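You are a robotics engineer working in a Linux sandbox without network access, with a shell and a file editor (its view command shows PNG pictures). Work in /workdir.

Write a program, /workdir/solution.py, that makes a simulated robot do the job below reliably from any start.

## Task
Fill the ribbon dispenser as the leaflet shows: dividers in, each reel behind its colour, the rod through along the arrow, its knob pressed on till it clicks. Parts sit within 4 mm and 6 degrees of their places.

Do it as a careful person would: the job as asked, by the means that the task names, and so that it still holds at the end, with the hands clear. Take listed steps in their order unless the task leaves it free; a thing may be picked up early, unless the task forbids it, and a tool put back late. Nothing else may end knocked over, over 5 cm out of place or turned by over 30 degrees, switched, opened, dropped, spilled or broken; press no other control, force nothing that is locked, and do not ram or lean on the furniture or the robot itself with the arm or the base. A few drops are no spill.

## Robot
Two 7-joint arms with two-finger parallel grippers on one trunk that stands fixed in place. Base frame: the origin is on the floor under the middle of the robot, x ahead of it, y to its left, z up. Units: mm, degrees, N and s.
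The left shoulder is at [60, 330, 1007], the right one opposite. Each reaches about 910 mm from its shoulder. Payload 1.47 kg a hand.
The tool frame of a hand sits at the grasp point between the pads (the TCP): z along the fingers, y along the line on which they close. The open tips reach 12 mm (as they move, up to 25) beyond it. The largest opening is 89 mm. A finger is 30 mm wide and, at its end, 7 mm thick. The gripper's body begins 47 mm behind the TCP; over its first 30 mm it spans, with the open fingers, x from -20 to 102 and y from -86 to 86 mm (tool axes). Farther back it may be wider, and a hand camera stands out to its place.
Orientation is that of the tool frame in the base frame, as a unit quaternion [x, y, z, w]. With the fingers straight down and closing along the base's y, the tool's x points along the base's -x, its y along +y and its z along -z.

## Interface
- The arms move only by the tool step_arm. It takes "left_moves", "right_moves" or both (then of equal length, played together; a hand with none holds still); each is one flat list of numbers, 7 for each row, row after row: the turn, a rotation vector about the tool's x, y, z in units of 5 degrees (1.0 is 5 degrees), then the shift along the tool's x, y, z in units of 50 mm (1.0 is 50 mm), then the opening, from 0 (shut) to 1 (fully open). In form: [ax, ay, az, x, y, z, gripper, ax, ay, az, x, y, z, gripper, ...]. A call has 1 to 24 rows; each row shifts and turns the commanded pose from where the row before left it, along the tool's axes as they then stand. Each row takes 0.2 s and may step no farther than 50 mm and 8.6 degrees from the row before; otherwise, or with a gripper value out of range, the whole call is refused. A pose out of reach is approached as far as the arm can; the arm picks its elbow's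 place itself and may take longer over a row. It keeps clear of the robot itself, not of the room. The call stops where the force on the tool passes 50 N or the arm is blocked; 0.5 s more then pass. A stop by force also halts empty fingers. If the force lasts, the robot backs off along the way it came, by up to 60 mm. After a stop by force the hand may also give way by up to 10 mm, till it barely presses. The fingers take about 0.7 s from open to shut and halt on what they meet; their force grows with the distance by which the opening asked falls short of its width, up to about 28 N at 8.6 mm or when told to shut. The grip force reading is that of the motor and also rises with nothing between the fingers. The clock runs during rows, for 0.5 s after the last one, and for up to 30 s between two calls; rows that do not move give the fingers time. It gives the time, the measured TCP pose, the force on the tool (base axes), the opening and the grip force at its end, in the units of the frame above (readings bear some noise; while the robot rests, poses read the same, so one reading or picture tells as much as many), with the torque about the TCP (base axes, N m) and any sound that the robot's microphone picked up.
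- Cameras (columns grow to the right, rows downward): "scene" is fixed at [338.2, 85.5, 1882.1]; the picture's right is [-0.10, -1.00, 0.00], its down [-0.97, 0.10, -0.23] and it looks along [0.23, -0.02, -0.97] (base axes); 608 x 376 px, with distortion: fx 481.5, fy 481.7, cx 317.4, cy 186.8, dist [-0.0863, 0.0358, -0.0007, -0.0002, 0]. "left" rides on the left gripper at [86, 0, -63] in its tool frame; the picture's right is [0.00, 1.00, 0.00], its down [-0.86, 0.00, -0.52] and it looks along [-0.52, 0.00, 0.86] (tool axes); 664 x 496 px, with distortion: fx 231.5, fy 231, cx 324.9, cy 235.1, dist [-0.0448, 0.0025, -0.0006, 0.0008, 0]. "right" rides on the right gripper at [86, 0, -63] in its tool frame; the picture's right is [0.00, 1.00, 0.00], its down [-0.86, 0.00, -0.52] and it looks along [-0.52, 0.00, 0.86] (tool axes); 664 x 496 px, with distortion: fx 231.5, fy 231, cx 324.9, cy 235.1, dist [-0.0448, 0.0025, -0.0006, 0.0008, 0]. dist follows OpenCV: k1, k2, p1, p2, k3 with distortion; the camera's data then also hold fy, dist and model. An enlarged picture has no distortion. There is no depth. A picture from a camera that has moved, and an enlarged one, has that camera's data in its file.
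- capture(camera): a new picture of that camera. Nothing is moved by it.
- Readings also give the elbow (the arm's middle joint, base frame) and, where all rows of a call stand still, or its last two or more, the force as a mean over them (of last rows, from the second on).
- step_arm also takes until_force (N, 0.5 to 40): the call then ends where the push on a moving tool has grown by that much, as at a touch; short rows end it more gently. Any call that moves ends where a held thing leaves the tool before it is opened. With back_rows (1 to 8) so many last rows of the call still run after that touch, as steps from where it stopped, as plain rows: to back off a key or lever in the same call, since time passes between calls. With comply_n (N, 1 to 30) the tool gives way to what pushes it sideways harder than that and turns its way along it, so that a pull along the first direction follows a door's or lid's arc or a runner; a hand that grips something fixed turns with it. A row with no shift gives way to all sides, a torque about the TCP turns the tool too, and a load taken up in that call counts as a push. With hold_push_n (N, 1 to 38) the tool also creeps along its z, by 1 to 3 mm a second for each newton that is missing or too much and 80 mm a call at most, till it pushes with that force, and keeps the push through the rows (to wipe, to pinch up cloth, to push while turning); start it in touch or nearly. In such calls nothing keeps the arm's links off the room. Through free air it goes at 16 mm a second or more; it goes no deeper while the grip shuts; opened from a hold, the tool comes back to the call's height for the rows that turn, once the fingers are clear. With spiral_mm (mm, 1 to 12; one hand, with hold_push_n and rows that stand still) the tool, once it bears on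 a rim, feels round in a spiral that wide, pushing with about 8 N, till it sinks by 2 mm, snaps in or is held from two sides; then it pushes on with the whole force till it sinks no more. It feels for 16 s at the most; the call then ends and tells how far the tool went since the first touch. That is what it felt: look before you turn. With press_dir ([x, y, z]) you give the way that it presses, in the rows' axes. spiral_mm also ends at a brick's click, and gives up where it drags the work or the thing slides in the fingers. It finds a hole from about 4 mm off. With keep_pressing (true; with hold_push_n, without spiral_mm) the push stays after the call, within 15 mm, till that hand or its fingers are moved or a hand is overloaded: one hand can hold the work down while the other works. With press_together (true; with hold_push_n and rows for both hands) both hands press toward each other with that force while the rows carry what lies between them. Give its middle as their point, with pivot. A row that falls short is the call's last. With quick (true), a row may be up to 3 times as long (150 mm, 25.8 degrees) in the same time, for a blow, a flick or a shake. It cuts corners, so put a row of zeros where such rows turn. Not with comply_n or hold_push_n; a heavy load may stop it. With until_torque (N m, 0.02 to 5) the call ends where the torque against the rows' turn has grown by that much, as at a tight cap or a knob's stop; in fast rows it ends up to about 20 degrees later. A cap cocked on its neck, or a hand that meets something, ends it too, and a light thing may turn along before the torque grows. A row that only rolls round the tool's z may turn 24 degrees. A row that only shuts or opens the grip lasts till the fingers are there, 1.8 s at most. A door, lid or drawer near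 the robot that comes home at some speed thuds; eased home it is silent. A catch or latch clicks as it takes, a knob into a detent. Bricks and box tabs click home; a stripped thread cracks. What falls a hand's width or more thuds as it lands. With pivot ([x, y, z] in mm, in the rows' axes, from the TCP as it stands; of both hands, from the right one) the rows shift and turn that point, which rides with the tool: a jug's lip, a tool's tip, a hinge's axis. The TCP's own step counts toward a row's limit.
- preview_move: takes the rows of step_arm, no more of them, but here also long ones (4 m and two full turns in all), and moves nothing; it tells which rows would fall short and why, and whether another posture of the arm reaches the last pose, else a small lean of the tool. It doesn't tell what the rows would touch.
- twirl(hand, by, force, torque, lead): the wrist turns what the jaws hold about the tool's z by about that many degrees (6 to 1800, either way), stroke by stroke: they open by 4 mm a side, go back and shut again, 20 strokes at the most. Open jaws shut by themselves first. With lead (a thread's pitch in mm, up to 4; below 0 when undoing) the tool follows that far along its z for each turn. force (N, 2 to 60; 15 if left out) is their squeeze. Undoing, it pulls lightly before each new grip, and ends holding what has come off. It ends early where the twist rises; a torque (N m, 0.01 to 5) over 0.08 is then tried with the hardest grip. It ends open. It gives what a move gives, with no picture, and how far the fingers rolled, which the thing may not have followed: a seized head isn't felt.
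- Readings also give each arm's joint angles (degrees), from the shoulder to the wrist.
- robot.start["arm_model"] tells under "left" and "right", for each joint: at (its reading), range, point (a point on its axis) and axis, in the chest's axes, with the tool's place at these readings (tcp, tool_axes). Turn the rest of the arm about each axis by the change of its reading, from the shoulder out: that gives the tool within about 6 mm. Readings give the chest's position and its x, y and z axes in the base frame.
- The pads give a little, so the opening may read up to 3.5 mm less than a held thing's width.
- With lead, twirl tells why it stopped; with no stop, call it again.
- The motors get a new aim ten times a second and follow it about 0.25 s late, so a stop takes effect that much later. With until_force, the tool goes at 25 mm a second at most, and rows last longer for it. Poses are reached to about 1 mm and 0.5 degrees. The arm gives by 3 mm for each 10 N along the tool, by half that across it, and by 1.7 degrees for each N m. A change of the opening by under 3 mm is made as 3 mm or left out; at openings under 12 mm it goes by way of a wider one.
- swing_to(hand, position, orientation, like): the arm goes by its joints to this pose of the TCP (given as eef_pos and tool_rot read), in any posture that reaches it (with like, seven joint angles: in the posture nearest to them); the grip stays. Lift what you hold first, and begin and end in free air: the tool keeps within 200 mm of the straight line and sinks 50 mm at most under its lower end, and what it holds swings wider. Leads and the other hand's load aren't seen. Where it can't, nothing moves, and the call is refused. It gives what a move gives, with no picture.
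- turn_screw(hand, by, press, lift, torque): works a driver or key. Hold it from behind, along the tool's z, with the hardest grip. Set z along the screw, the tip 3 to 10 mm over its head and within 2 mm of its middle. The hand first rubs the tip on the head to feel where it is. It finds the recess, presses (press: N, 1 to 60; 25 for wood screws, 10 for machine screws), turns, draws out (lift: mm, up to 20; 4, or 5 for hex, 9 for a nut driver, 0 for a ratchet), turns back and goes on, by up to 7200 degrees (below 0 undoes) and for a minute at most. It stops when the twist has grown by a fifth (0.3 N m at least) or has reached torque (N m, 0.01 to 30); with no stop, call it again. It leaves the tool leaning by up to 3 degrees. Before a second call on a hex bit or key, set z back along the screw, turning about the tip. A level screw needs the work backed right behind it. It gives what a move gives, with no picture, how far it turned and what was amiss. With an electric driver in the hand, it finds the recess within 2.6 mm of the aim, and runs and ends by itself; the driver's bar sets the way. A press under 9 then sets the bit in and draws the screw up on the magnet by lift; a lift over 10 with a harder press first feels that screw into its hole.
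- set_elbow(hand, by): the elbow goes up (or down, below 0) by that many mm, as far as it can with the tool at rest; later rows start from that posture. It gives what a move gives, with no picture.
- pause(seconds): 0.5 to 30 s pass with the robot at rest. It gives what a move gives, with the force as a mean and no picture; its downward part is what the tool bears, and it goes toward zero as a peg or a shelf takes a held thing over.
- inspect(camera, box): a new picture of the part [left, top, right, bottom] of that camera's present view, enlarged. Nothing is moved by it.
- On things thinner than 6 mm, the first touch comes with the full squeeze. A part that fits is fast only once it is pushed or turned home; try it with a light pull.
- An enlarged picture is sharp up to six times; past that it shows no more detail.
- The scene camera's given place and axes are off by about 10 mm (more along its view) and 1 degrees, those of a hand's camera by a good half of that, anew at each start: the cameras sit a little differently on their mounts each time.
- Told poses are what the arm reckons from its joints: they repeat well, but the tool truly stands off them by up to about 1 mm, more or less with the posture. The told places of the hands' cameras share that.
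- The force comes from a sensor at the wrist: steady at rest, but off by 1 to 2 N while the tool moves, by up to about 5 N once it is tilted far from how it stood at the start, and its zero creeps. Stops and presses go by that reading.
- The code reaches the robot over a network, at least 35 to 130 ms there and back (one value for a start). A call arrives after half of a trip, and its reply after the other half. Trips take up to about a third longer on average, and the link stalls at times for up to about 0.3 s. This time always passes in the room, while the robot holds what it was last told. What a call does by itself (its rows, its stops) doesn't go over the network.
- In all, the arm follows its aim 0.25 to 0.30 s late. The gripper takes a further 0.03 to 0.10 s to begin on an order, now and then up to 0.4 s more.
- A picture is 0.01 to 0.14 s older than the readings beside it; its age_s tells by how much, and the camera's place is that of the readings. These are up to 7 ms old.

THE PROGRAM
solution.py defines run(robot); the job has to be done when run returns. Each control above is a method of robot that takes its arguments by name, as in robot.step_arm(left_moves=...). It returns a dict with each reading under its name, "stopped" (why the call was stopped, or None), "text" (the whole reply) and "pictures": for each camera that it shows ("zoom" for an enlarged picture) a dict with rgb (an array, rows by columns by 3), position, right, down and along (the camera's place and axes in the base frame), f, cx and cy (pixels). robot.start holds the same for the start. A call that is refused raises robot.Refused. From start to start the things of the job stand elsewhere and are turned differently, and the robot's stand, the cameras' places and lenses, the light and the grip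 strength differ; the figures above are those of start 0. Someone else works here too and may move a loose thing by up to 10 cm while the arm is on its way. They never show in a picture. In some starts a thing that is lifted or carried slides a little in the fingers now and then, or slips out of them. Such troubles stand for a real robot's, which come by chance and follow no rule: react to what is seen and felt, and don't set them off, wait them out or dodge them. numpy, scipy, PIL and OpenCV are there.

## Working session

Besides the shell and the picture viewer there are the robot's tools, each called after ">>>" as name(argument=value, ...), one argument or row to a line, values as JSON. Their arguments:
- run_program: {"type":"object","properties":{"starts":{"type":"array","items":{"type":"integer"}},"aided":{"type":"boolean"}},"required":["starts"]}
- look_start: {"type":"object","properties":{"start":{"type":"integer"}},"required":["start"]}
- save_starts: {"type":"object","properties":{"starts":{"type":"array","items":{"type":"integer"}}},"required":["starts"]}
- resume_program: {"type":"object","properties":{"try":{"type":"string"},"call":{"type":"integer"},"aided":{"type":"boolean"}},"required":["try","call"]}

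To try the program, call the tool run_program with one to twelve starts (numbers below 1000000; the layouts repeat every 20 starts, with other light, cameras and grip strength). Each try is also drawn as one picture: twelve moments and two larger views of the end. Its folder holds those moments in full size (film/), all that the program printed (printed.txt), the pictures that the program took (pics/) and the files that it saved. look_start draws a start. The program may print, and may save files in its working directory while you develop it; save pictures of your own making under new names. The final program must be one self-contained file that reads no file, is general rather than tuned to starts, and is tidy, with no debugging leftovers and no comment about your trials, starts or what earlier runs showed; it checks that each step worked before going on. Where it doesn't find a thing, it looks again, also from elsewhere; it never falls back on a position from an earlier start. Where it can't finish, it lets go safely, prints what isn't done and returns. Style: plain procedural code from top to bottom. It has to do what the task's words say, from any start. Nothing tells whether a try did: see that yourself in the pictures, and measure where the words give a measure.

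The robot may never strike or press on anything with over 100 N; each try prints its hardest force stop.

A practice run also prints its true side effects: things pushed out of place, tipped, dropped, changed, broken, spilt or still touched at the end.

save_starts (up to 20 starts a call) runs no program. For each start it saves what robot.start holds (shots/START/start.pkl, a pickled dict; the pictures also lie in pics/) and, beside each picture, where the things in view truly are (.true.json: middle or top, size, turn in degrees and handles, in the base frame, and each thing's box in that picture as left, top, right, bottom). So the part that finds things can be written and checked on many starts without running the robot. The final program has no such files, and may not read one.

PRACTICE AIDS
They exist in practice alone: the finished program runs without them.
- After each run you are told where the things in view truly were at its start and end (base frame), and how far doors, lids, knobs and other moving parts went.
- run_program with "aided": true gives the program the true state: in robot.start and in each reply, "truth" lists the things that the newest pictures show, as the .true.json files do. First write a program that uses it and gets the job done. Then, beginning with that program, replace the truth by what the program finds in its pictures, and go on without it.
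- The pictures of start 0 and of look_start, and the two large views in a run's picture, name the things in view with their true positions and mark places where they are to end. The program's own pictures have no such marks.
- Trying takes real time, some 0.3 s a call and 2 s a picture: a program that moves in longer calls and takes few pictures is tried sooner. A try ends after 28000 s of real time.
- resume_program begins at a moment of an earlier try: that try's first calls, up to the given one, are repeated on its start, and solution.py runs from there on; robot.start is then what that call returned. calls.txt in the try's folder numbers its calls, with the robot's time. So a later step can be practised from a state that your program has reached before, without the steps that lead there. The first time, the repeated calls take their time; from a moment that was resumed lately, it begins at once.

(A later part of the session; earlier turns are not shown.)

>>> run_program(
  starts=[0],
  aided=true,
)

```text
start 0: the program ran to its end; ended at 1 s after 8 calls; force stops 0; side effects: none; picture: runs/002_start0/film.png
truly, at the start (base frame, mm): dispenser frame middle [581.0, -10.0, 768.0], turned 153.0 degrees; ribbon divider middle [687.0, 426.0, 768.0], turned -90.0 degrees; ribbon divider middle [687.0, 378.0, 768.0], turned -90.0 degrees; ribbon divider middle [687.0, 330.0, 768.0], turned -90.0 degrees; ribbon divider middle [687.0, 282.0, 768.0], turned -90.0 degrees; ribbon divider middle [687.0, 234.0, 768.0], turned -90.0 degrees; blue satin reel middle [670.0, -260.0, 771.0], turned -180.0 degrees; yellow satin reel middle [560.0, -335.0, 771.0], turned -180.0 degrees; red satin reel middle [560.0, -185.0, 771.0], turned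 -180.0 degrees; green satin reel middle [670.0, -185.0, 771.0], turned -180.0 degrees; purple satin reel middle [670.0, -335.0, 771.0], turned -180.0 degrees; orange satin reel middle [560.0, -260.0, 771.0], turned -180.0 degrees; ribbon rod middle [594.0, 330.0, 763.0], turned 0.0 degrees; rod end knob middle [535.0, 290.0, 762.0], turned -82.0 degrees
truly, at the end (base frame, mm): dispenser frame middle [581.0, -10.0, 768.0], turned 153.0 degrees; ribbon divider middle [687.0, 426.0, 768.0], turned -90.0 degrees; ribbon divider middle [687.0, 378.0, 768.0], turned -90.0 degrees; ribbon divider middle [687.0, 330.0, 768.0], turned -90.0 degrees; ribbon divider middle [687.0, 282.0, 768.0], turned -90.0 degrees; ribbon divider middle [687.0, 234.0, 768.0], turned -90.0 degrees; blue satin reel middle [670.0, -260.0, 771.0], turned -180.0 degrees; yellow satin reel middle [560.0, -335.0, 771.0], turned -180.0 degrees; red satin reel middle [560.0, -185.0, 771.0], turned -180.0 degrees; green satin reel middle [670.0, -185.0, 771.0], turned -180.0 degrees; purple satin reel middle [670.0, -335.0, 771.0], turned -180.0 degrees; orange satin reel middle [560.0, -260.0, 771.0], turned -180.0 degrees; ribbon rod middle [594.0, 330.0, 763.0], turned 0.0 degrees; rod end knob middle [535.0, 290.0, 762.0], turned -82.0 degrees
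 [52.0, 52.0, 20.0], 'yaw': -180.0, 'tilt': 90, 'foot_top_z': [745.0, 797.0]}, {'name': 'ribbon rod', 'centre': [594.0, 330.0, 763.0], 'size': [22.0, 22.0, 273.0], 'yaw': 0.0, 'tilt': 90, 'foot_top_z': [749.0, 776.0]}, {'name': 'rod end knob', 'centre': [535.0, 290.0, 762.0], 'size': [22.0, 22.0, 19.0], 'yaw': -82.0, 'tilt': 90, 'foot_top_z': [751.0, 773.0]}]
(378, 608, 3) {'position': array([ 338.2,   85.5, 1882.1]), 'right': array([-0.0992, -0.9951,  0.    ]), 'down': array([-0.9673,  0.0964, -0.2344]), 'along': array([ 0.2332, -0.0233, -0.9721]), 'f': 1270.6, 'cx': 269.7, 'cy': 500.9, 'age_s': 0.047}
(378, 608, 3) {'position': array([ 338.2,   85.5, 1882.1]), 'right': array([-0.0992, -0.9951,  0.    ]), 'down': array([-0.9673,  0.0964, -0.2344]), 'along': array([ 0.2332, -0.0233, -0.9721]), 'f': 2536.6, 'cx': 503.6, 'cy': 888.9, 'age_s': 0.044}
(378, 608, 3) {'position': array([ 338.2,   85.5, 1882.1]), 'right': array([-0.0992, -0.9951,  0.    ]), 'down': array([-0.9673,  0.0964, -0.2344]), 'along': array([ 0.2332, -0.0233, -0.9721]), 'f': 2515.0, 'cx': -27.9, 'cy': 937.3, 'age_s': 0.03}
(378, 608, 3) {'position': array([ 338.2,   85.5, 1882.1]), 'right': array([-0.0992, -0.9951,  0.    ]), 'down': array([-0.9673,  0.0964, -0.2344]), 'along': array([ 0.2332, -0.0233, -0.9721]), 'f': 2571.1, 'cx': 451.3, 'cy': 627.3, 'age_s': 0.05}
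(378, 608, 3) {'position': array([ 338.2,   85.5, 1882.1]), 'right': array([-0.0992, -0.9951,  0.    ]), 'down': array([-0.9673,  0.0964, -0.2344]), 'along': array([ 0.2332, -0.0233, -0.9721]), 'f': 2555.3, 'cx': -31.6, 'cy': 679.3, 'age_s': 0.046}
(378, 608, 3) {'position': array([ 338.2,   85.5, 1882.1]), 'right': array([-0.0992, -0.9951,  0.    ]), 'down': array([-0.9673,  0.0964, -0.2344]), 'along': array([ 0.2332, -0.0233, -0.9721]), 'f': 1509.0, 'cx': 201.2, 'cy': 131.2, 'age_s': 0.033}
(378, 608, 3) {'position': array([ 338.2,   85.5, 1882.1]), 'right': array([-0.0992, -0.9951,  0.    ]), 'down': array([-0.9673,  0.0964, -0.2344]), 'along': array([ 0.2332, -0.0233, -0.9721]), 'f': 1380.5, 'cx': 622.7, 'cy': 150.1, 'age_s': 0.053}
(378, 608, 3) {'position': array([ 338.2,   85.5, 1882.1]), 'right': array([-0.0992, -0.9951,  0.    ]), 'down': array([-0.9673,  0.0964, -0.2344]), 'along': array([ 0.2332, -0.0233, -0.9721]), 'f': 1492.7, 'cx': -104.4, 'cy': 209.9, 'age_s': 0.049}
dict_keys(['stopped', 'text', '3.10 times; it has an f, cx and cy of its own', 'truth', 'pictures'])
3.10 times; it has an f, cx and cy of its own
```

```bash
cd /workdir; ls -R runs/002_start0 | head -50; cat runs/002_start0/calls.txt; head -c 1500 runs/002_start0/printed.txt; python3 -c "
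import cv2,glob,numpy as np
fs=sorted(glob.glob('runs/002_start0/pics/*zoom*.png'))
ims=[cv2.imread(f) for f in fs]
print(fs)
cv2.imwrite('my/a.png',np.vstack([np.hstack(ims[1:3]),np.hstack(ims[3:5])]))
cv2.imwrite('my/b.png',np.vstack([np.hstack([ims[0],ims[5]]),np.hstack(ims[6:8])]))
"
```

```text
runs/002_start0:
calls.txt
film
film.png
pics
printed.txt
solution.py

runs/002_start0/film:
00_0s.png
01_0s.png
02_0s.png
03_0s.png
04_0s.png
05_0s.png
06_1s.png
07_1s.png
08_1s.png
09_1s.png
10_1s.png
11_1s.png

runs/002_start0/pics:
000_left.json
000_left.png
000_right.json
000_right.png
000_scene.json
000_scene.png
001_zoom.json
001_zoom.png
002_zoom.json
002_zoom.png
003_zoom.json
003_zoom.png
004_zoom.json
004_zoom.png
005_zoom.json
005_zoom.png
006_zoom.json
006_zoom.png
007_zoom.json
007_zoom.png
008_zoom.json
008_zoom.png
1 0.1 s inspect
2 0.2 s inspect
3 0.3 s inspect
4 0.5 s inspect
5 0.6 s inspect
6 0.7 s inspect
7 0.8 s inspect
8 1.0 s inspect
[{'name': 'dispenser frame', 'centre': [581.0, -10.0, 768.0], 'size': [240.0, 74.0, 56.0], 'yaw': 153.0, 'tilt': 0, 'foot_top_z': [740.0, 796.0]}, {'name': 'ribbon divider', 'centre': [687.0, 426.0, 768.0], 'size': [4.0, 62.0, 46.0], 'yaw': -90.0, 'tilt': 0, 'foot_top_z': [745.0, 791.0]}, {'name': 'ribbon divider', 'centre': [687.0, 378.0, 768.0], 'size': [4.0, 62.0, 46.0], 'yaw': -90.0, 'tilt': 0, 'foot_top_z': [745.0, 791.0]}, {'name': 'ribbon divider', 'centre': [687.0, 330.0, 768.0], 'size': [4.0, 62.0, 46.0], 'yaw': -90.0, 'tilt': 0, 'foot_top_z': [745.0, 791.0]}, {'name': 'ribbon divider', 'centre': [687.0, 282.0, 768.0], 'size': [4.0, 62.0, 46.0], 'yaw': -90.0, 'tilt': 0, 'foot_top_z': [745.0, 791.0]}, {'name': 'ribbon divider', 'centre': [687.0, 234.0, 768.0], 'size': [4.0, 62.0, 46.0], 'yaw': -90.0, 'tilt': 0, 'foot_top_z':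 [745.0, 791.0]}, {'name': 'blue satin reel', 'centre': [670.0, -260.0, 771.0], 'size': [52.0, 52.0, 20.0], 'yaw': -180.0, 'tilt': 90, 'foot_top_z': [745.0, 797.0]}, {'name': 'yellow satin reel', 'centre': [560.0, -335.0, 771.0], 'size': [52.0, 52.0, 20.0], 'yaw': -180.0, 'tilt': 90, 'foot_top_z': [745.0, 797.0]}, {'name': 'red satin reel', 'centre': [560.0, -185.0, 771.0], 'size': [52.0, 52.0, 20.0], 'yaw': -180.0, 'tilt': 90, 'foot_top_z': [745.0, 797.0]}, {'name': 'green satin reel', 'centre': [670.0, -185.0, 771.0], 'size': [52.0, 52.0, 20.0], 'yaw': -180.0, 'tilt': 90, 'foot_top_z': [745.0, 797.0]}, {'name': 'purple satin reel', 'centre': [670['runs/002_start0/pics/001_zoom.png', 'runs/002_start0/pics/002_zoom.png', 'runs/002_start0/pics/003_zoom.png', 'runs/002_start0/pics/004_zoom.png', 'runs/002_start0/pics/005_zoom.png', 'runs/002_start0/pics/006_zoom.png', 'runs/002_start0/pics/007_zoom.png', 'runs/002_start0/pics/008_zoom.png']
```

View /workdir/my/a.png

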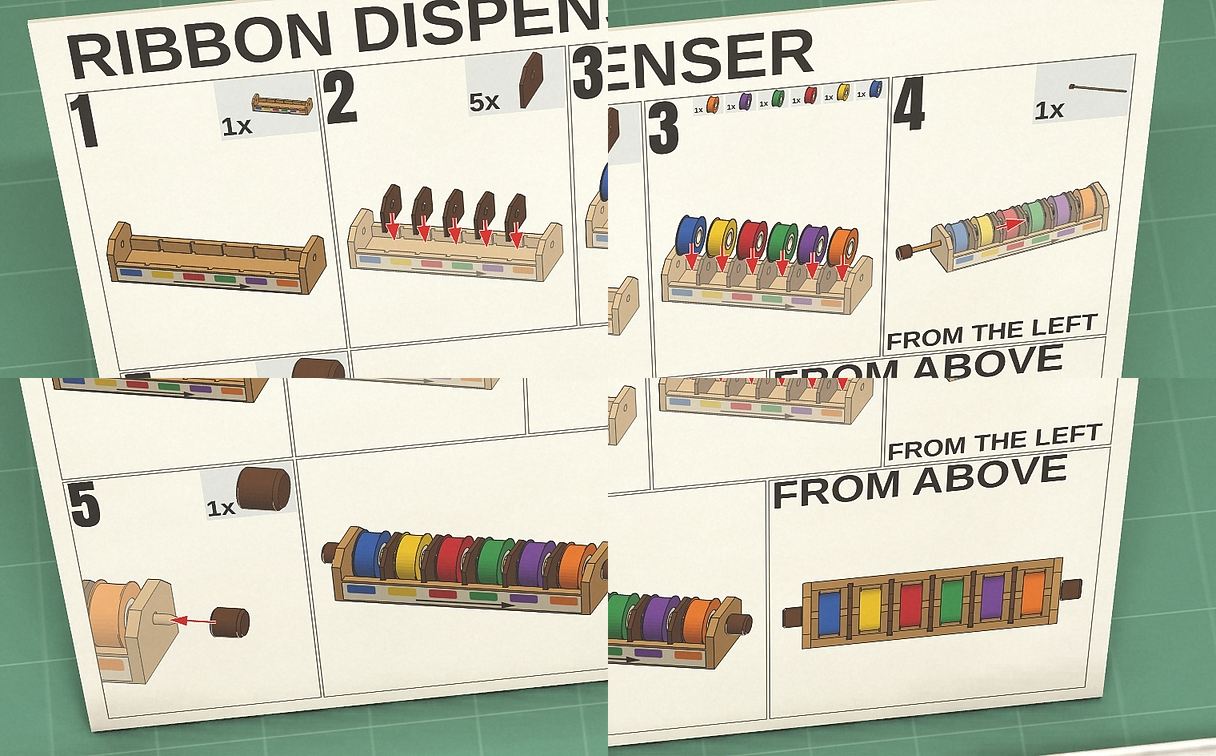

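View /workdir/my/b.png

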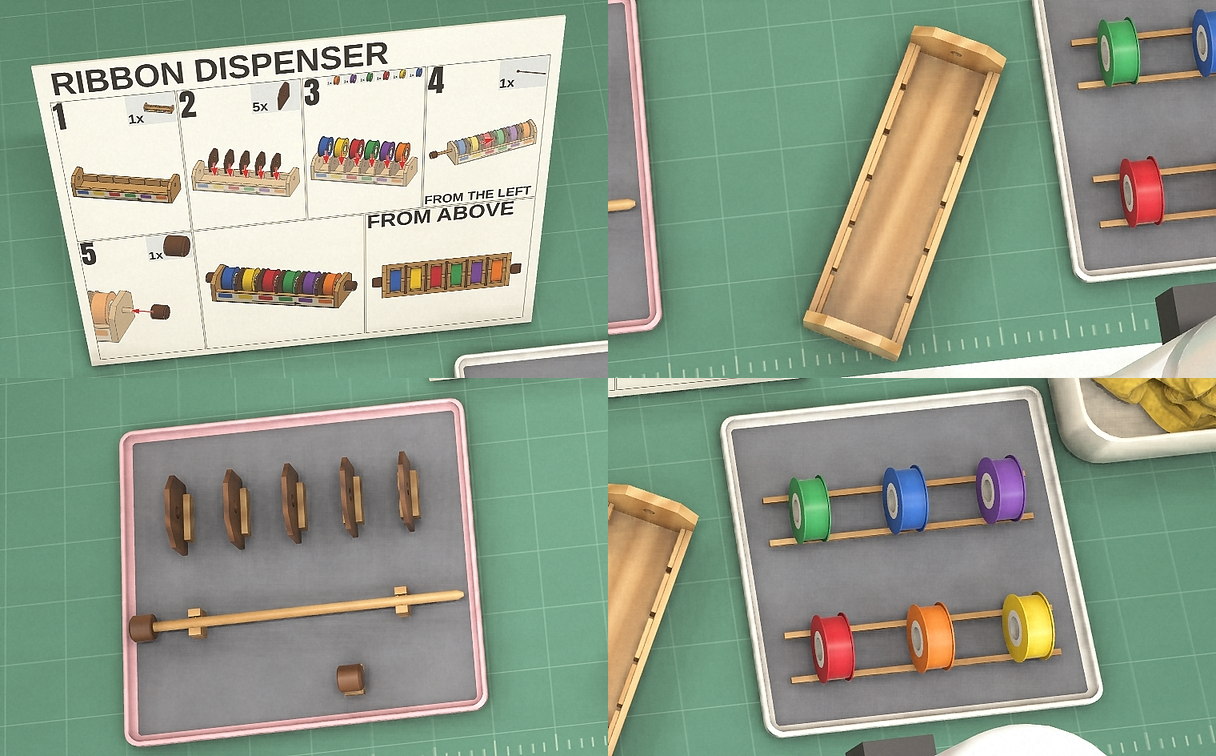

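View /workdir/runs/002_start0/film.png

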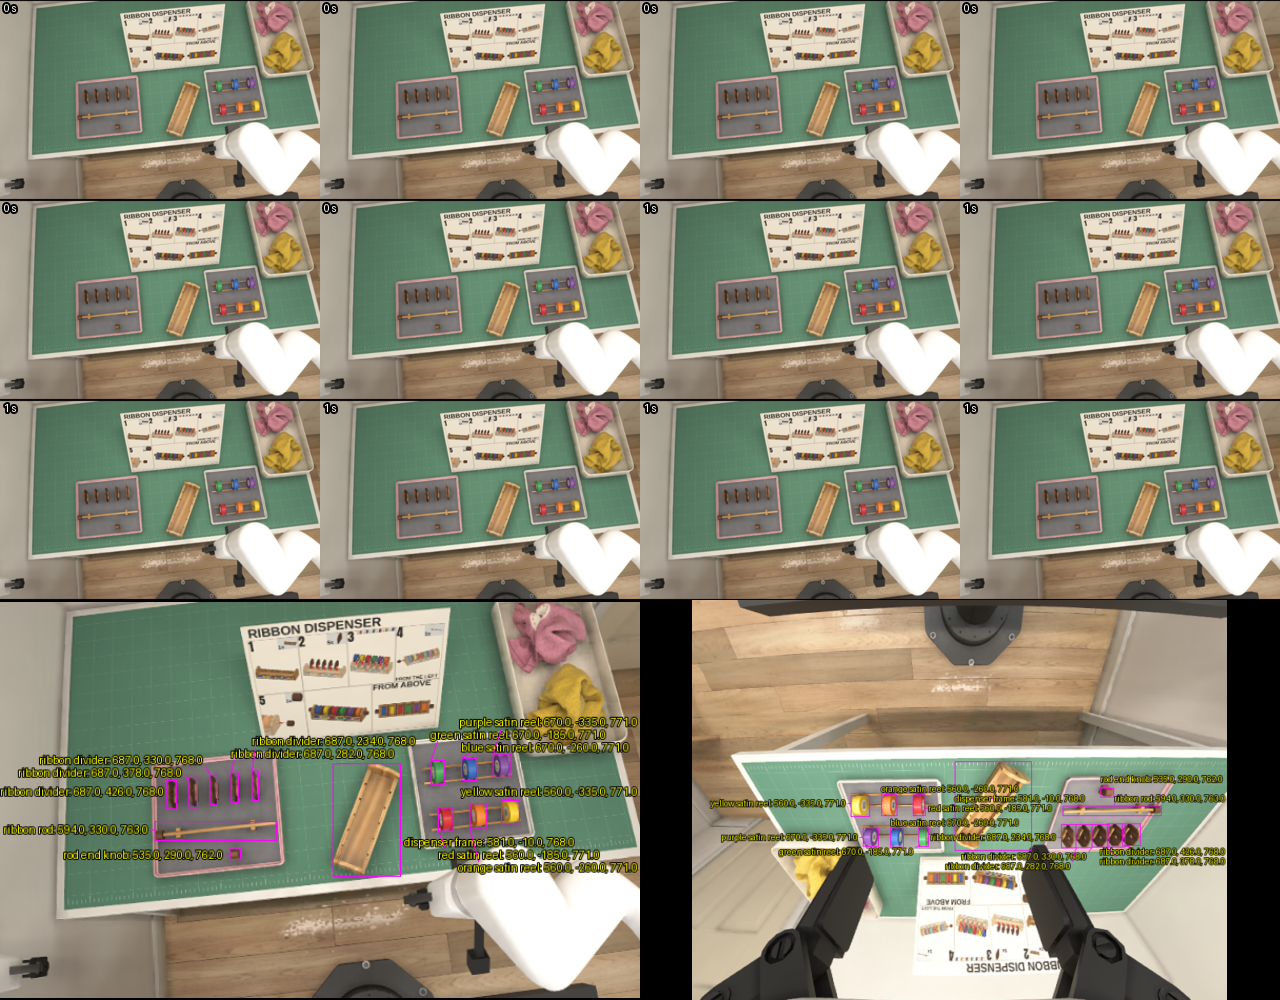

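```bash
cd /workdir; cat > lib0.py <<'EOF'
import numpy as np, cv2, pickle, time
from scipy.spatial.transform import Rotation as Rot
DOWN=np.diag([-1.,1,-1])
def rz(a): return Rot.from_euler('z',a,degrees=True).as_matrix()
def ry(a): return Rot.from_euler('y',a,degrees=True).as_matrix()
def rx(a): return Rot.from_euler('x',a,degrees=True).as_matrix()
S={}
def init(robot):
    S['robot']=robot; S['r']=robot.start; S['g']={h:min(1,robot.start[h+'_gripper_width']/89) for h in('left','right')}; S['log']=[]
def pose(h):
    r=S['r']; return np.array(r[h+'_eef_pos'],float),Rot.from_quat(r[h+'_tool_rot']).as_matrix()
def rows(p0,R0,p1,R1,g,step=45,turn=8):
    rv=Rot.from_matrix(R0.T@R1).as_rotvec(degrees=True)
    n=int(max(1,np.ceil(np.linalg.norm(p1-p0)/step),np.ceil(np.linalg.norm(rv)/turn)))
    out=[];R=R0
    for i in range(n):
        out.append([*(rv/n/5),*(R.T@(p1-p0)/n/50),g]); R=R@Rot.from_rotvec(rv/n,degrees=True).as_matrix()
    return out
def call(name,**kw):
    t=time.time()
    r=getattr(S['robot'],name)(**kw)
    if 'left_eef_pos' in r or 'right_eef_pos' in r: S['r']={**S['r'],**r}
    S['dt']=time.time()-t
    return r
def move(h,p,R=None,g=None,step=45,turn=8,extra=0,**kw):
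    p0,R0=pose(h); p=np.array(p,float)
    if R is None: R=R0
    if g is not None: S['g'][h]=g
    rs=rows(p0,R0,p,R,S['g'][h],step,turn)+[[0]*6+[S['g'][h]]]*extra
    for i in range(0,len(rs),24):
        r=call('step_arm',**{h+'_moves':[float(x) for row in rs[i:i+24] for x in row]},**kw)
        if r['stopped']: break
    p1,R1=pose(h)
    print(h,'to',p.round(1),'err',(p1-p).round(1),Rot.from_matrix(R1@R.T).as_rotvec(degrees=True).round(2),'F',r.get(h+'_ft_force'),'w',r.get(h+'_gripper_width'),r.get(h+'_finger_force'),r['stopped'],'t',r['time_s'],'dt %.1f'%S['dt'],list(r.get('pictures',{})),r.get(h+'_joint angles'))
    return r
def proj(c,P):
    d=np.asarray(P,float)-c['position']
    x=d@c['right']/(d@c['along']); y=d@c['down']/(d@c['along'])
    if 'dist' in c:
        k1,k2,p1,p2,k3=c['dist']; r2=x*x+y*y; k=1+k1*r2+k2*r2**2+k3*r2**3
        x,y=x*k+2*p1*x*y+p2*(r2+2*x*x),y*k+p1*(r2+2*y*y)+2*p2*x*y
    return np.stack([c['f']*x+c['cx'],c.get('fy',c['f'])*y+c['cy']],-1)
def shot(h,tag,box=None):
    r=call('capture',camera=h) if box is None else call('inspect',camera=h,box=[int(b) for b in box])
    p=dict(r['pictures'][h if box is None else 'zoom']); 
    if h!='scene': p['tool']=pose(h)
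    p['tag']=tag;p['hand']=h;p['truth']=r.get('truth');p['box']=box
    S['log'].append(p); return p
def zoom(h,tag,P,half):
    c=S.get('cam_'+h)
    if c is None: c=S['cam_'+h]=dict(S['robot'].start['pictures'][h]); c['tool']=(np.array(S['robot'].start[h+'_eef_pos']),Rot.from_quat(S['robot'].start[h+'_tool_rot']).as_matrix())
    p,R=pose(h); p0,R0=c['tool']; M=R@R0.T
    d=dict(c,position=p+M@(c['position']-p0),right=M@c['right'],down=M@c['down'],along=M@c['along'])
    u=proj(d,P); s=half*c['f']/((np.array(P)-d['position'])@d['along'])
    box=[max(0,u[0]-s),max(0,u[1]-s*.75),min(663,u[0]+s),min(495,u[1]+s*.75)]
    return shot(h,tag,box)
def save(name): pickle.dump(S['log'],open(name,'wb'))
CAM=np.array([86,0,-63.]); ALONG=np.array([-.518,0,.855])
def lookpose(P,yaw,pitch,dist):
    R=rz(yaw)@DOWN@ry(pitch)
    return np.array(P)-R@(CAM+ALONG*dist),R
EOF
cat > solution.py <<'EOF'
import sys; sys.path.insert(0,'/workdir')
from lib0 import *
def run(robot):
    init(robot)
    F=np.array([581,-10,768.])
    r=move('right',[500,-50,950],DOWN)
    print(r['text']); print(r.keys())
    for yaw,pitch,dist in [(0,0,260),(63,0,230),(63,31,260),(63,-20,230),(-27,0,260),(-27,-15,260),(-117,0,230),(-117,-20,230)]:
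        p,R=lookpose(F,yaw,pitch,dist)
        if yaw==-117 and pitch==0: move('right',pose('right')[0]+[0,0,60])
        move('right',p,R)
        shot('right',f'f{yaw}_{pitch}')
        zoom('right',f'f{yaw}_{pitch}',F,140)
        if yaw in(63,-117):
            for s in (-80,0,80): zoom('right',f'f{yaw}_{pitch}_{s}',F+rz(153)@[s,0,0],56)
        if yaw==-27:
            for s in (-100,100): zoom('right',f'f{yaw}_{pitch}_{s}',F+rz(153)@[s,0,0],56)
    save('log.pkl')
EOF
```

```text
(no output)
```

>>> run_program(
  starts=[0],
  aided=true,
)

```text
start 0: the program ran to its end; ended at 24 s after 45 calls; force stops 0; side effects: none; picture: runs/003_start0/film.png
truly, at the start (base frame, mm): dispenser frame middle [581.0, -10.0, 768.0], turned 153.0 degrees; ribbon divider middle [687.0, 426.0, 768.0], turned -90.0 degrees; ribbon divider middle [687.0, 378.0, 768.0], turned -90.0 degrees; ribbon divider middle [687.0, 330.0, 768.0], turned -90.0 degrees; ribbon divider middle [687.0, 282.0, 768.0], turned -90.0 degrees; ribbon divider middle [687.0, 234.0, 768.0], turned -90.0 degrees; blue satin reel middle [670.0, -260.0, 771.0], turned -180.0 degrees; yellow satin reel middle [560.0, -335.0, 771.0], turned -180.0 degrees; red satin reel middle [560.0, -185.0, 771.0], turned -180.0 degrees; green satin reel middle [670.0, -185.0, 771.0], turned -180.0 degrees; purple satin reel middle [670.0, -335.0, 771.0], turned -180.0 degrees; orange satin reel middle [560.0, -260.0, 771.0], turned -180.0 degrees; ribbon rod middle [594.0, 330.0, 763.0], turned 0.0 degrees; rod end knob middle [535.0, 290.0, 762.0], turned -82.0 degrees
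truly, at the end (base frame, mm): dispenser frame middle [581.0, -10.0, 768.0], turned 153.0 degrees; ribbon divider middle [687.0, 426.0, 768.0], turned -90.0 degrees; ribbon divider middle [687.0, 378.0, 768.0], turned -90.0 degrees; ribbon divider middle [687.0, 330.0, 768.0], turned -90.0 degrees; ribbon divider middle [687.0, 282.0, 768.0], turned -90.0 degrees; ribbon divider middle [687.0, 234.0, 768.0], turned -90.0 degrees; blue satin reel middle [670.0, -260.0, 771.0], turned -180.0 degrees; yellow satin reel middle [560.0, -335.0, 771.0], turned -180.0 degrees; red satin reel middle [560.0, -185.0, 771.0], turned -180.0 degrees; green satin reel middle [670.0, -185.0, 771.0], turned -180.0 degrees; purple satin reel middle [670.0, -335.0, 771.0], turned -180.0 degrees; orange satin reel middle [560.0, -260.0, 771.0], turned -180.0 degrees; ribbon rod middle [594.0, 330.0, 763.0], turned 0.0 degrees; rod end knob middle [535.0, 290.0, 762.0], turned -82.0 degrees; ribbon dispenser leaflet middle [885.0, 0.0, 873.0], turned -90.0 degrees; pink parts tray middle [635.0, 330.0, 752.0], turned -90.0 degrees
7, -15.2, 3.7, 122.1, 1.0, 73.0, 132.6]
left_elbow: [46.0, 308.1, 1303.2]
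right_eef_pos: [499.9, -50.9, 949.3]
right_tool_rot: [-0.001, 1.0, -0.001, 0.0]
right_ft_force: [0.0, 0.4, 0.1]
right_moment: [-0.06, 0.0, 0.0]
right_gripper_width: 89.0
right_finger_force: 0.2
right_joint angles: [49.7, 11.1, -18.6, 106.9, 3.9, 62.7, -150.5]
right_elbow: [141.0, -261.1, 1285.2]
right joints allow a turn about the tool's z of: [360.0, -20.0]
chest position: [0.2, 0.2, 1006.9]
chest axes: [[1.0, 0.0001, 0.0], [-0.0001, 1.0, 0.0], [0.0, 0.0, 1.0]]
dict_keys(['stopped', 'text', 'time_s', 'left_eef_pos', 'left_tool_rot', 'left_ft_force', 'left_moment', 'left_gripper_width', 'left_finger_force', 'left_joint angles', 'left_elbow', 'right_eef_pos', 'right_tool_rot', 'right_ft_force', 'right_moment', 'right_gripper_width', 'right_finger_force', 'right_joint angles', 'right_elbow', "right joints allow a turn about the tool's z of", 'chest position', 'chest axes', 'truth', 'pictures'])
right to [532.3 -10.  927.3] err [0.3 0.2 1.1] [-0.11 -0.11  0.11] F [0.1, 0.5, 0.1] w 89.0 0.1 None t 2.8 dt 0.3 [] [48.4, 21.9, -16.8, 95.8, 6.8, 63.3, -150.5]
right to [566.  -39.5 901.6] err [-1.5  1.1 -0.9] [ 0.14  0.22 -0.07] F [-0.3, 0.4, 0.4] w 89.0 0.2 None t 6.1 dt 0.6 [] [-23.5, 74.0, 95.6, 89.4, -73.7, 95.5, -175.4]
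right to [599.3  25.9 929.6] err [-28.8 -53.  -24.2] [ 23.61 -11.61  -0.38] F [0.6, 0.5, 0.6] w 89.0 0.1 None t 7.5 dt 0.2 [] [-12.7, 86.8, 109.7, 79.2, -89.6, 114.6, -175.4]
right to [546.1 -78.5 882.3] err [ 0.7 -0.9  0.3] [-0.7   0.14 -0.17] F [-0.3, -0.1, -0.1] w 89.0 0.0 None t 10.4 dt 0.4 [] [-43.7, 100.7, 108.5, 116.3, -94.5, 92.1, -173.0]
right to [537.6  12.1 927.3] err [ 0.2 -0.6  1. ] [0.03 0.11 0.07] F [0.1, 0.1, 0.2] w 89.0 0.1 None t 14.1 dt 0.6 [] [-14.4, 80.3, 105.3, 85.3, -81.2, 105.9, -79.7]
right to [502.4  30.1 909.3] err [-0.5  0.3 -0.3] [ 0.11 -0.15  0.18] F [-0.4, 0.4, 0.8] w 89.0 0.0 None t 15.8 dt 0.3 [] [-14.0, 77.0, 101.2, 99.1, -89.5, 104.5, -68.4]
right to [501.9  30.4 969. ] err [-0.1  0.  -0.2] [-0.1   0.02 -0.13] F [0.3, 0.0, -0.1] w 89.0 0.1 None t 17.4 dt 0.2 [] [-12.1, 72.4, 105.4, 93.7, -85.5, 108.8, -70.9]
right to [596.   19.5 901.6] err [ 0.9 -1.1  0.4] [-0.1  -0.06 -0.07] F [0.1, 0.2, 0.0] w 89.0 0.0 None t 21.2 dt 0.8 [] [-7.8, 79.4, 98.9, 70.7, -82.9, 101.9, 1.6]
right to [615.9  58.5 882.3] err [ -9.4 -16.5   8.8] [ 7.43 -3.71  0.18] F [0.0, 0.4, 0.4] w 89.0 0.1 None t 23.2 dt 0.3 [] [21.0, 76.8, 88.6, 28.7, -85.2, 112.2, -13.7]
```

```bash
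cd /workdir; ls runs; d=$(ls -d runs/* | tail -1); cat $d/printed.txt; ls $d $d/pics; ls
```

```text
002_start0
003_start0
right to [500. -50. 950.] err [-0.1 -0.9 -0.7] [-0.11  0.    0.11] F [0.0, 0.4, 0.1] w 89.0 0.2 None t 1.8 dt 0.4 [] [49.7, 11.1, -18.6, 106.9, 3.9, 62.7, -150.5]
time_s: 1.8
left_eef_pos: [335.4, 620.7, 1030.7]
left_tool_rot: [0.0, 1.0, 0.0, 0.0]
left_ft_force: [-0.5, -0.1, -0.3]
left_moment: [0.02, -0.08, 0.01]
left_gripper_width: 89.0
left_finger_force: 0.1
left_joint angles: [-50.7, -15.2, 3.7, 122.1, 1.0, 73.0, 132.6]
left_elbow: [46.0, 308.1, 1303.2]
right_eef_pos: [499.9, -50.9, 949.3]
right_tool_rot: [-0.001, 1.0, -0.001, 0.0]
right_ft_force: [0.0, 0.4, 0.1]
right_moment: [-0.06, 0.0, 0.0]
right_gripper_width: 89.0
right_finger_force: 0.2
right_joint angles: [49.7, 11.1, -18.6, 106.9, 3.9, 62.7, -150.5]
right_elbow: [141.0, -261.1, 1285.2]
right joints allow a turn about the tool's z of: [360.0, -20.0]
chest position: [0.2, 0.2, 1006.9]
chest axes: [[1.0, 0.0001, 0.0], [-0.0001, 1.0, 0.0], [0.0, 0.0, 1.0]]
dict_keys(['stopped', 'text', 'time_s', 'left_eef_pos', 'left_tool_rot', 'left_ft_force', 'left_moment', 'left_gripper_width', 'left_finger_force', 'left_joint angles', 'left_elbow', 'right_eef_pos', 'right_tool_rot', 'right_ft_force', 'right_moment', 'right_gripper_width', 'right_finger_force', 'right_joint angles', 'right_elbow', "right joints allow a turn about the tool's z of", 'chest position', 'chest axes', 'truth', 'pictures'])
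right to [532.3 -10.  927.3] err [0.3 0.2 1.1] [-0.11 -0.11  0.11] F [0.1, 0.5, 0.1] w 89.0 0.1 None t 2.8 dt 0.3 [] [48.4, 21.9, -16.8, 95.8, 6.8, 63.3, -150.5]
right to [566.  -39.5 901.6] err [-1.5  1.1 -0.9] [ 0.14  0.22 -0.07] F [-0.3, 0.4, 0.4] w 89.0 0.2 None t 6.1 dt 0.6 [] [-23.5, 74.0, 95.6, 89.4, -73.7, 95.5, -175.4]
right to [599.3  25.9 929.6] err [-28.8 -53.  -24.2] [ 23.61 -11.61  -0.38] F [0.6, 0.5, 0.6] w 89.0 0.1 None t 7.5 dt 0.2 [] [-12.7, 86.8, 109.7, 79.2, -89.6, 114.6, -175.4]
right to [546.1 -78.5 882.3] err [ 0.7 -0.9  0.3] [-0.7   0.14 -0.17] F [-0.3, -0.1, -0.1] w 89.0 0.0 None t 10.4 dt 0.4 [] [-43.7, 100.7, 108.5, 116.3, -94.5, 92.1, -173.0]
right to [537.6  12.1 927.3] err [ 0.2 -0.6  1. ] [0.03 0.11 0.07] F [0.1, 0.1, 0.2] w 89.0 0.1 None t 14.1 dt 0.6 [] [-14.4, 80.3, 105.3, 85.3, -81.2, 105.9, -79.7]
right to [502.4  30.1 909.3] err [-0.5  0.3 -0.3] [ 0.11 -0.15  0.18] F [-0.4, 0.4, 0.8] w 89.0 0.0 None t 15.8 dt 0.3 [] [-14.0, 77.0, 101.2, 99.1, -89.5, 104.5, -68.4]
right to [501.9  30.4 969. ] err [-0.1  0.  -0.2] [-0.1   0.02 -0.13] F [0.3, 0.0, -0.1] w 89.0 0.1 None t 17.4 dt 0.2 [] [-12.1, 72.4, 105.4, 93.7, -85.5, 108.8, -70.9]
right to [596.   19.5 901.6] err [ 0.9 -1.1  0.4] [-0.1  -0.06 -0.07] F [0.1, 0.2, 0.0] w 89.0 0.0 None t 21.2 dt 0.8 [] [-7.8, 79.4, 98.9, 70.7, -82.9, 101.9, 1.6]
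right to [615.9  58.5 882.3] err [ -9.4 -16.5   8.8] [ 7.43 -3.71  0.18] F [0.0, 0.4, 0.4] w 89.0 0.1 None t 23.2 dt 0.3 [] [21.0, 76.8, 88.6, 28.7, -85.2, 112.2, -13.7]
runs/003_start0:
calls.txt
film
film.png
log.pkl
pics
printed.txt
solution.py

runs/003_start0/pics:
000_left.json
000_left.png
000_right.json
000_right.png
000_scene.json
000_scene.png
003_right.json
003_right.png
004_zoom.json
004_zoom.png
007_right.json
007_right.png
008_zoom.json
008_zoom.png
009_zoom.json
009_zoom.png
010_zoom.json
010_zoom.png
011_zoom.json
011_zoom.png
013_right.json
013_right.png
014_zoom.json
014_zoom.png
015_zoom.json
015_zoom.png
016_zoom.json
016_zoom.png
017_zoom.json
017_zoom.png
019_right.json
019_right.png
020_zoom.json
020_zoom.png
021_zoom.json
021_zoom.png
022_zoom.json
022_zoom.png
023_zoom.json
023_zoom.png
026_right.json
026_right.png
027_zoom.json
027_zoom.png
028_zoom.json
028_zoom.png
029_zoom.json
029_zoom.png
031_right.json
031_right.png
032_zoom.json
032_zoom.png
033_zoom.json
033_zoom.png
034_zoom.json
034_zoom.png
038_right.json
038_right.png
039_zoom.json
039_zoom.png
040_zoom.json
040_zoom.png
041_zoom.json
041_zoom.png
042_zoom.json
042_zoom.png
044_right.json
044_right.png
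045_zoom.json
045_zoom.png
046_zoom.json
046_zoom.png
047_zoom.json
047_zoom.png
048_zoom.json
048_zoom.png
__pycache__
lib0.py
my
pics
runs
shots
solution.py
start0
```

```bash
cd /workdir; cat > mont.py <<'EOF'
import sys,cv2,numpy as np,glob
def mont(fs,out,cols=2,w=664,h=498,label=True):
    ims=[]
    for f in fs:
        a=cv2.imread(f) if isinstance(f,str) else f
        s=min(w/a.shape[1],h/a.shape[0]); b=np.zeros((h,w,3),np.uint8)
        a=cv2.resize(a,None,fx=s,fy=s,interpolation=cv2.INTER_AREA if s<1 else cv2.INTER_CUBIC)[:h,:w]; b[:a.shape[0],:a.shape[1]]=a
        if label and isinstance(f,str): cv2.putText(b,f.split('/')[-1][:-4],(4,14),0,.5,(0,255,255),1)
        ims.append(b)
    while len(ims)%cols: ims.append(np.zeros_like(ims[0]))
    cv2.imwrite(out,np.vstack([np.hstack(ims[i:i+cols]) for i in range(0,len(ims),cols)]))
if __name__=='__main__':
    run=glob.glob('/workdir/runs/%03d_*'%int(sys.argv[1]))[0]
    out=sys.argv[2]; cols=int(sys.argv[3])
    fs=[sorted(glob.glob(run+'/pics/%03d_*.png'%int(n)))[0] for n in sys.argv[4:]]
    w=min(664,1400//cols)
    mont(fs,out,cols,w,w*3//4)
EOF
python3 mont.py 3 my/a.png 2 3 4 20 21; python3 mont.py 3 my/b.png 2 22 23 33 34;  python3 mont.py 3 my/c.png 2 14 15 39 41
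```

```text
(no output)
```

View /workdir/my/a.png

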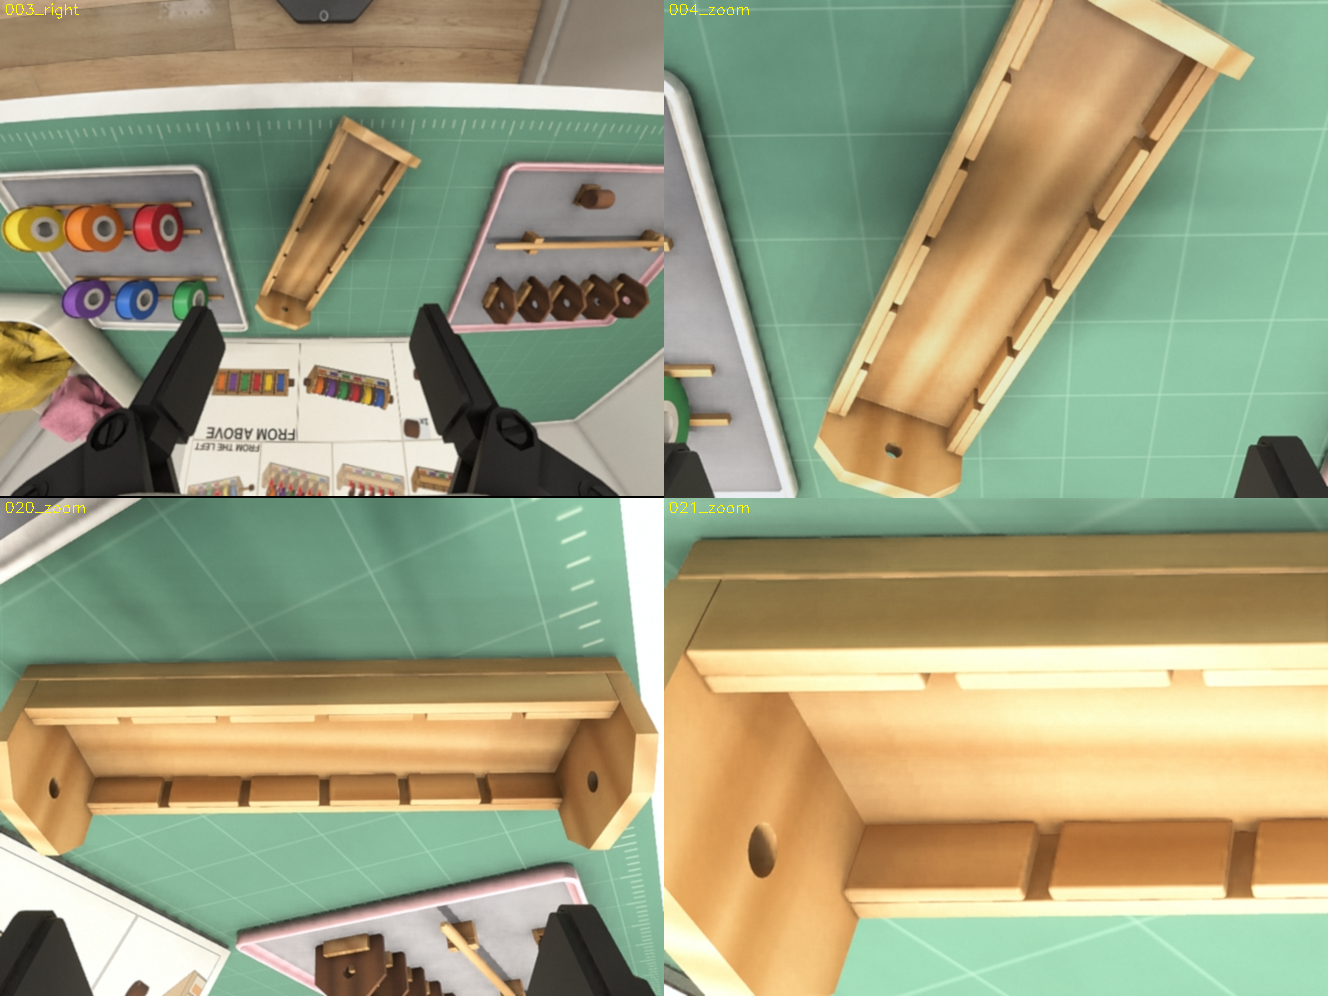

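View /workdir/my/b.png

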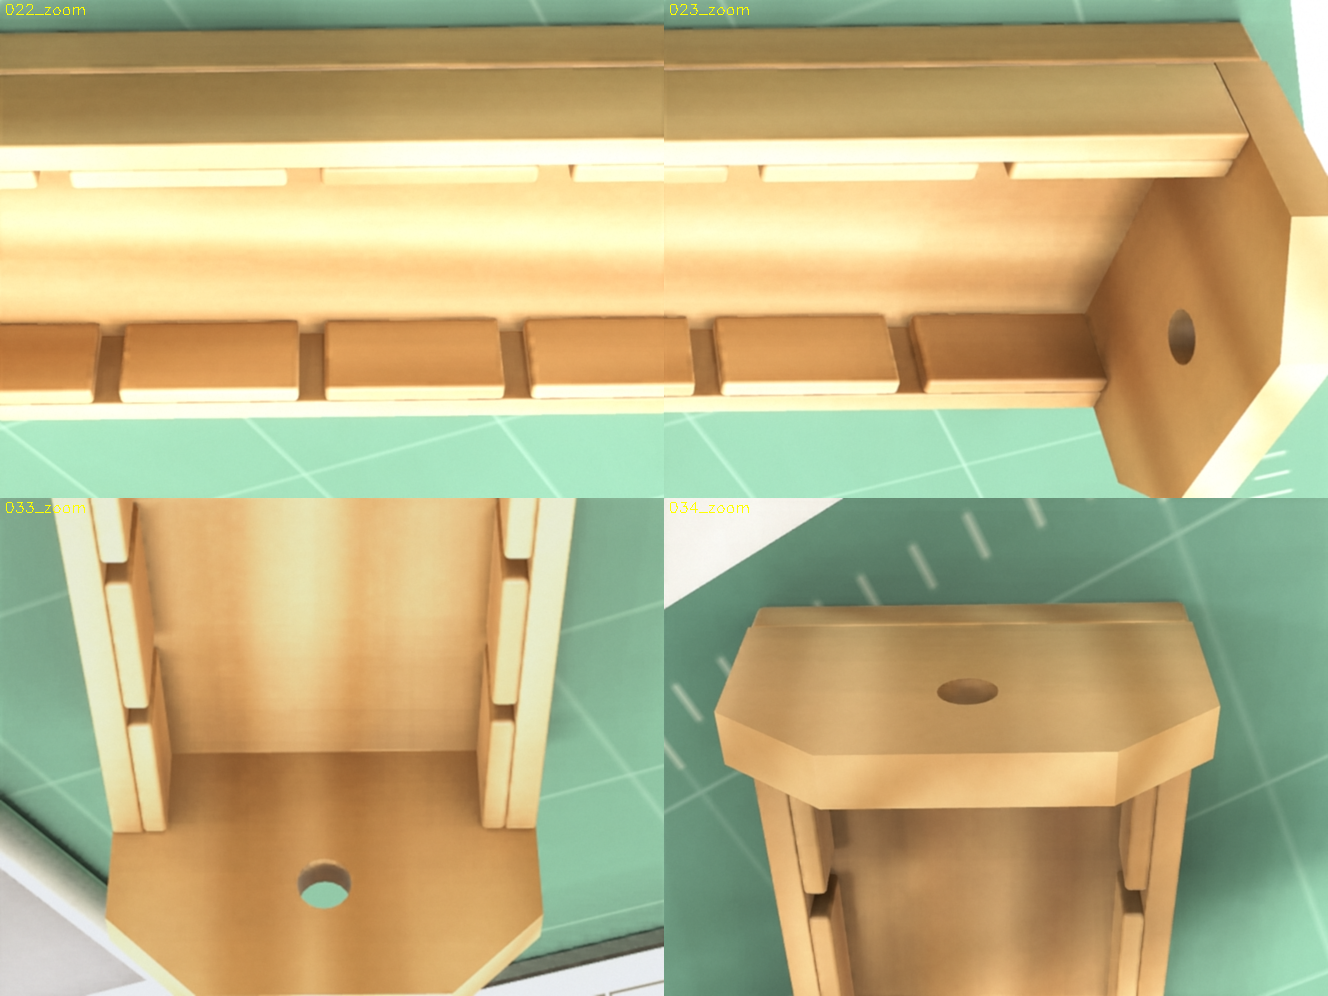

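View /workdir/my/c.png

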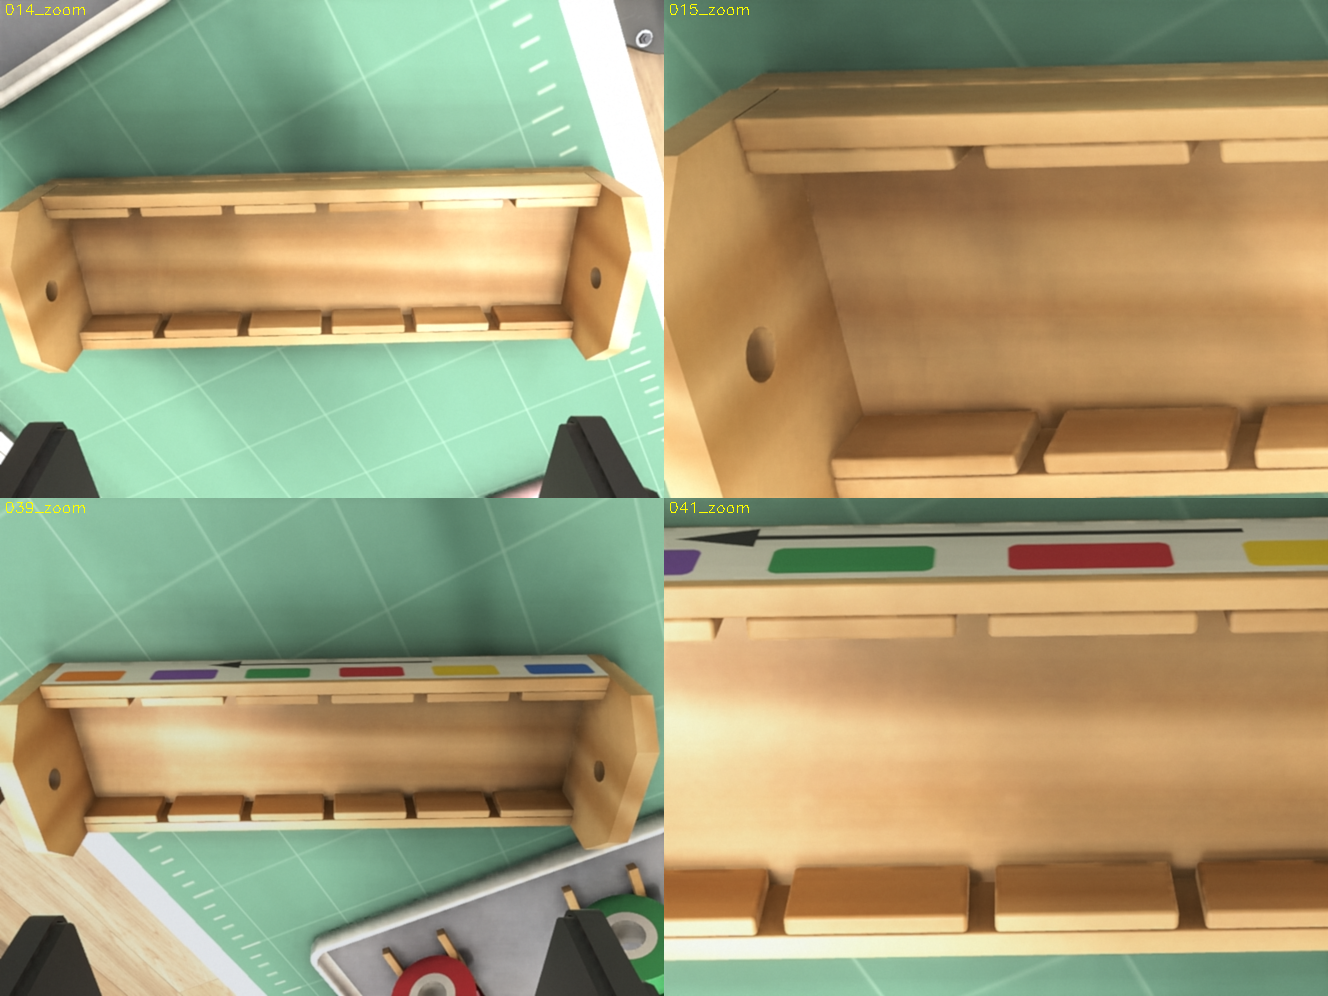

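```bash
cd /workdir; cat > solution.py <<'EOF'
import sys; sys.path.insert(0,'/workdir')
from lib0 import *
def run(robot):
    init(robot)
    move('right',[400,-300,1000],DOWN)
    D=np.array([687,234,768.]); K=np.array([535,290,762.]); T=np.array([594,200,763.]); H=np.array([594,455,763.])
    move('left',[500,330,1000],DOWN)
    for yaw,pitch,dist in [(0,0,220),(0,25,220),(45,0,220),(90,0,220),(90,-20,220),(180,0,220),(270,0,220),(270,-20,220)]:
        p,R=lookpose([600,300,768],yaw,pitch,dist)
        move('left',p,R)
        shot('left',f'l{yaw}_{pitch}')
        zoom('left',f'D{yaw}_{pitch}',D,50)
        zoom('left',f'K{yaw}_{pitch}',K,35)
        zoom('left',f'T{yaw}_{pitch}',T+[0,20,0],50)
        zoom('left',f'H{yaw}_{pitch}',H-[0,20,0],50)
    move('left',[400,400,1000])
    Q=np.array([560,-185,771.])
    for yaw,pitch,dist in [(0,0,220),(0,25,220),(-90,0,200),(-90,-20,200),(-180,0,200),(-270,-20,200)]:
        p,R=lookpose(Q,yaw,pitch,dist)
        move('right',p,R)
        shot('right',f'r{yaw}_{pitch}')
        zoom('right',f'Q{yaw}_{pitch}',Q,50)
    save('log.pkl')
EOF
```

```text
(no output)
```

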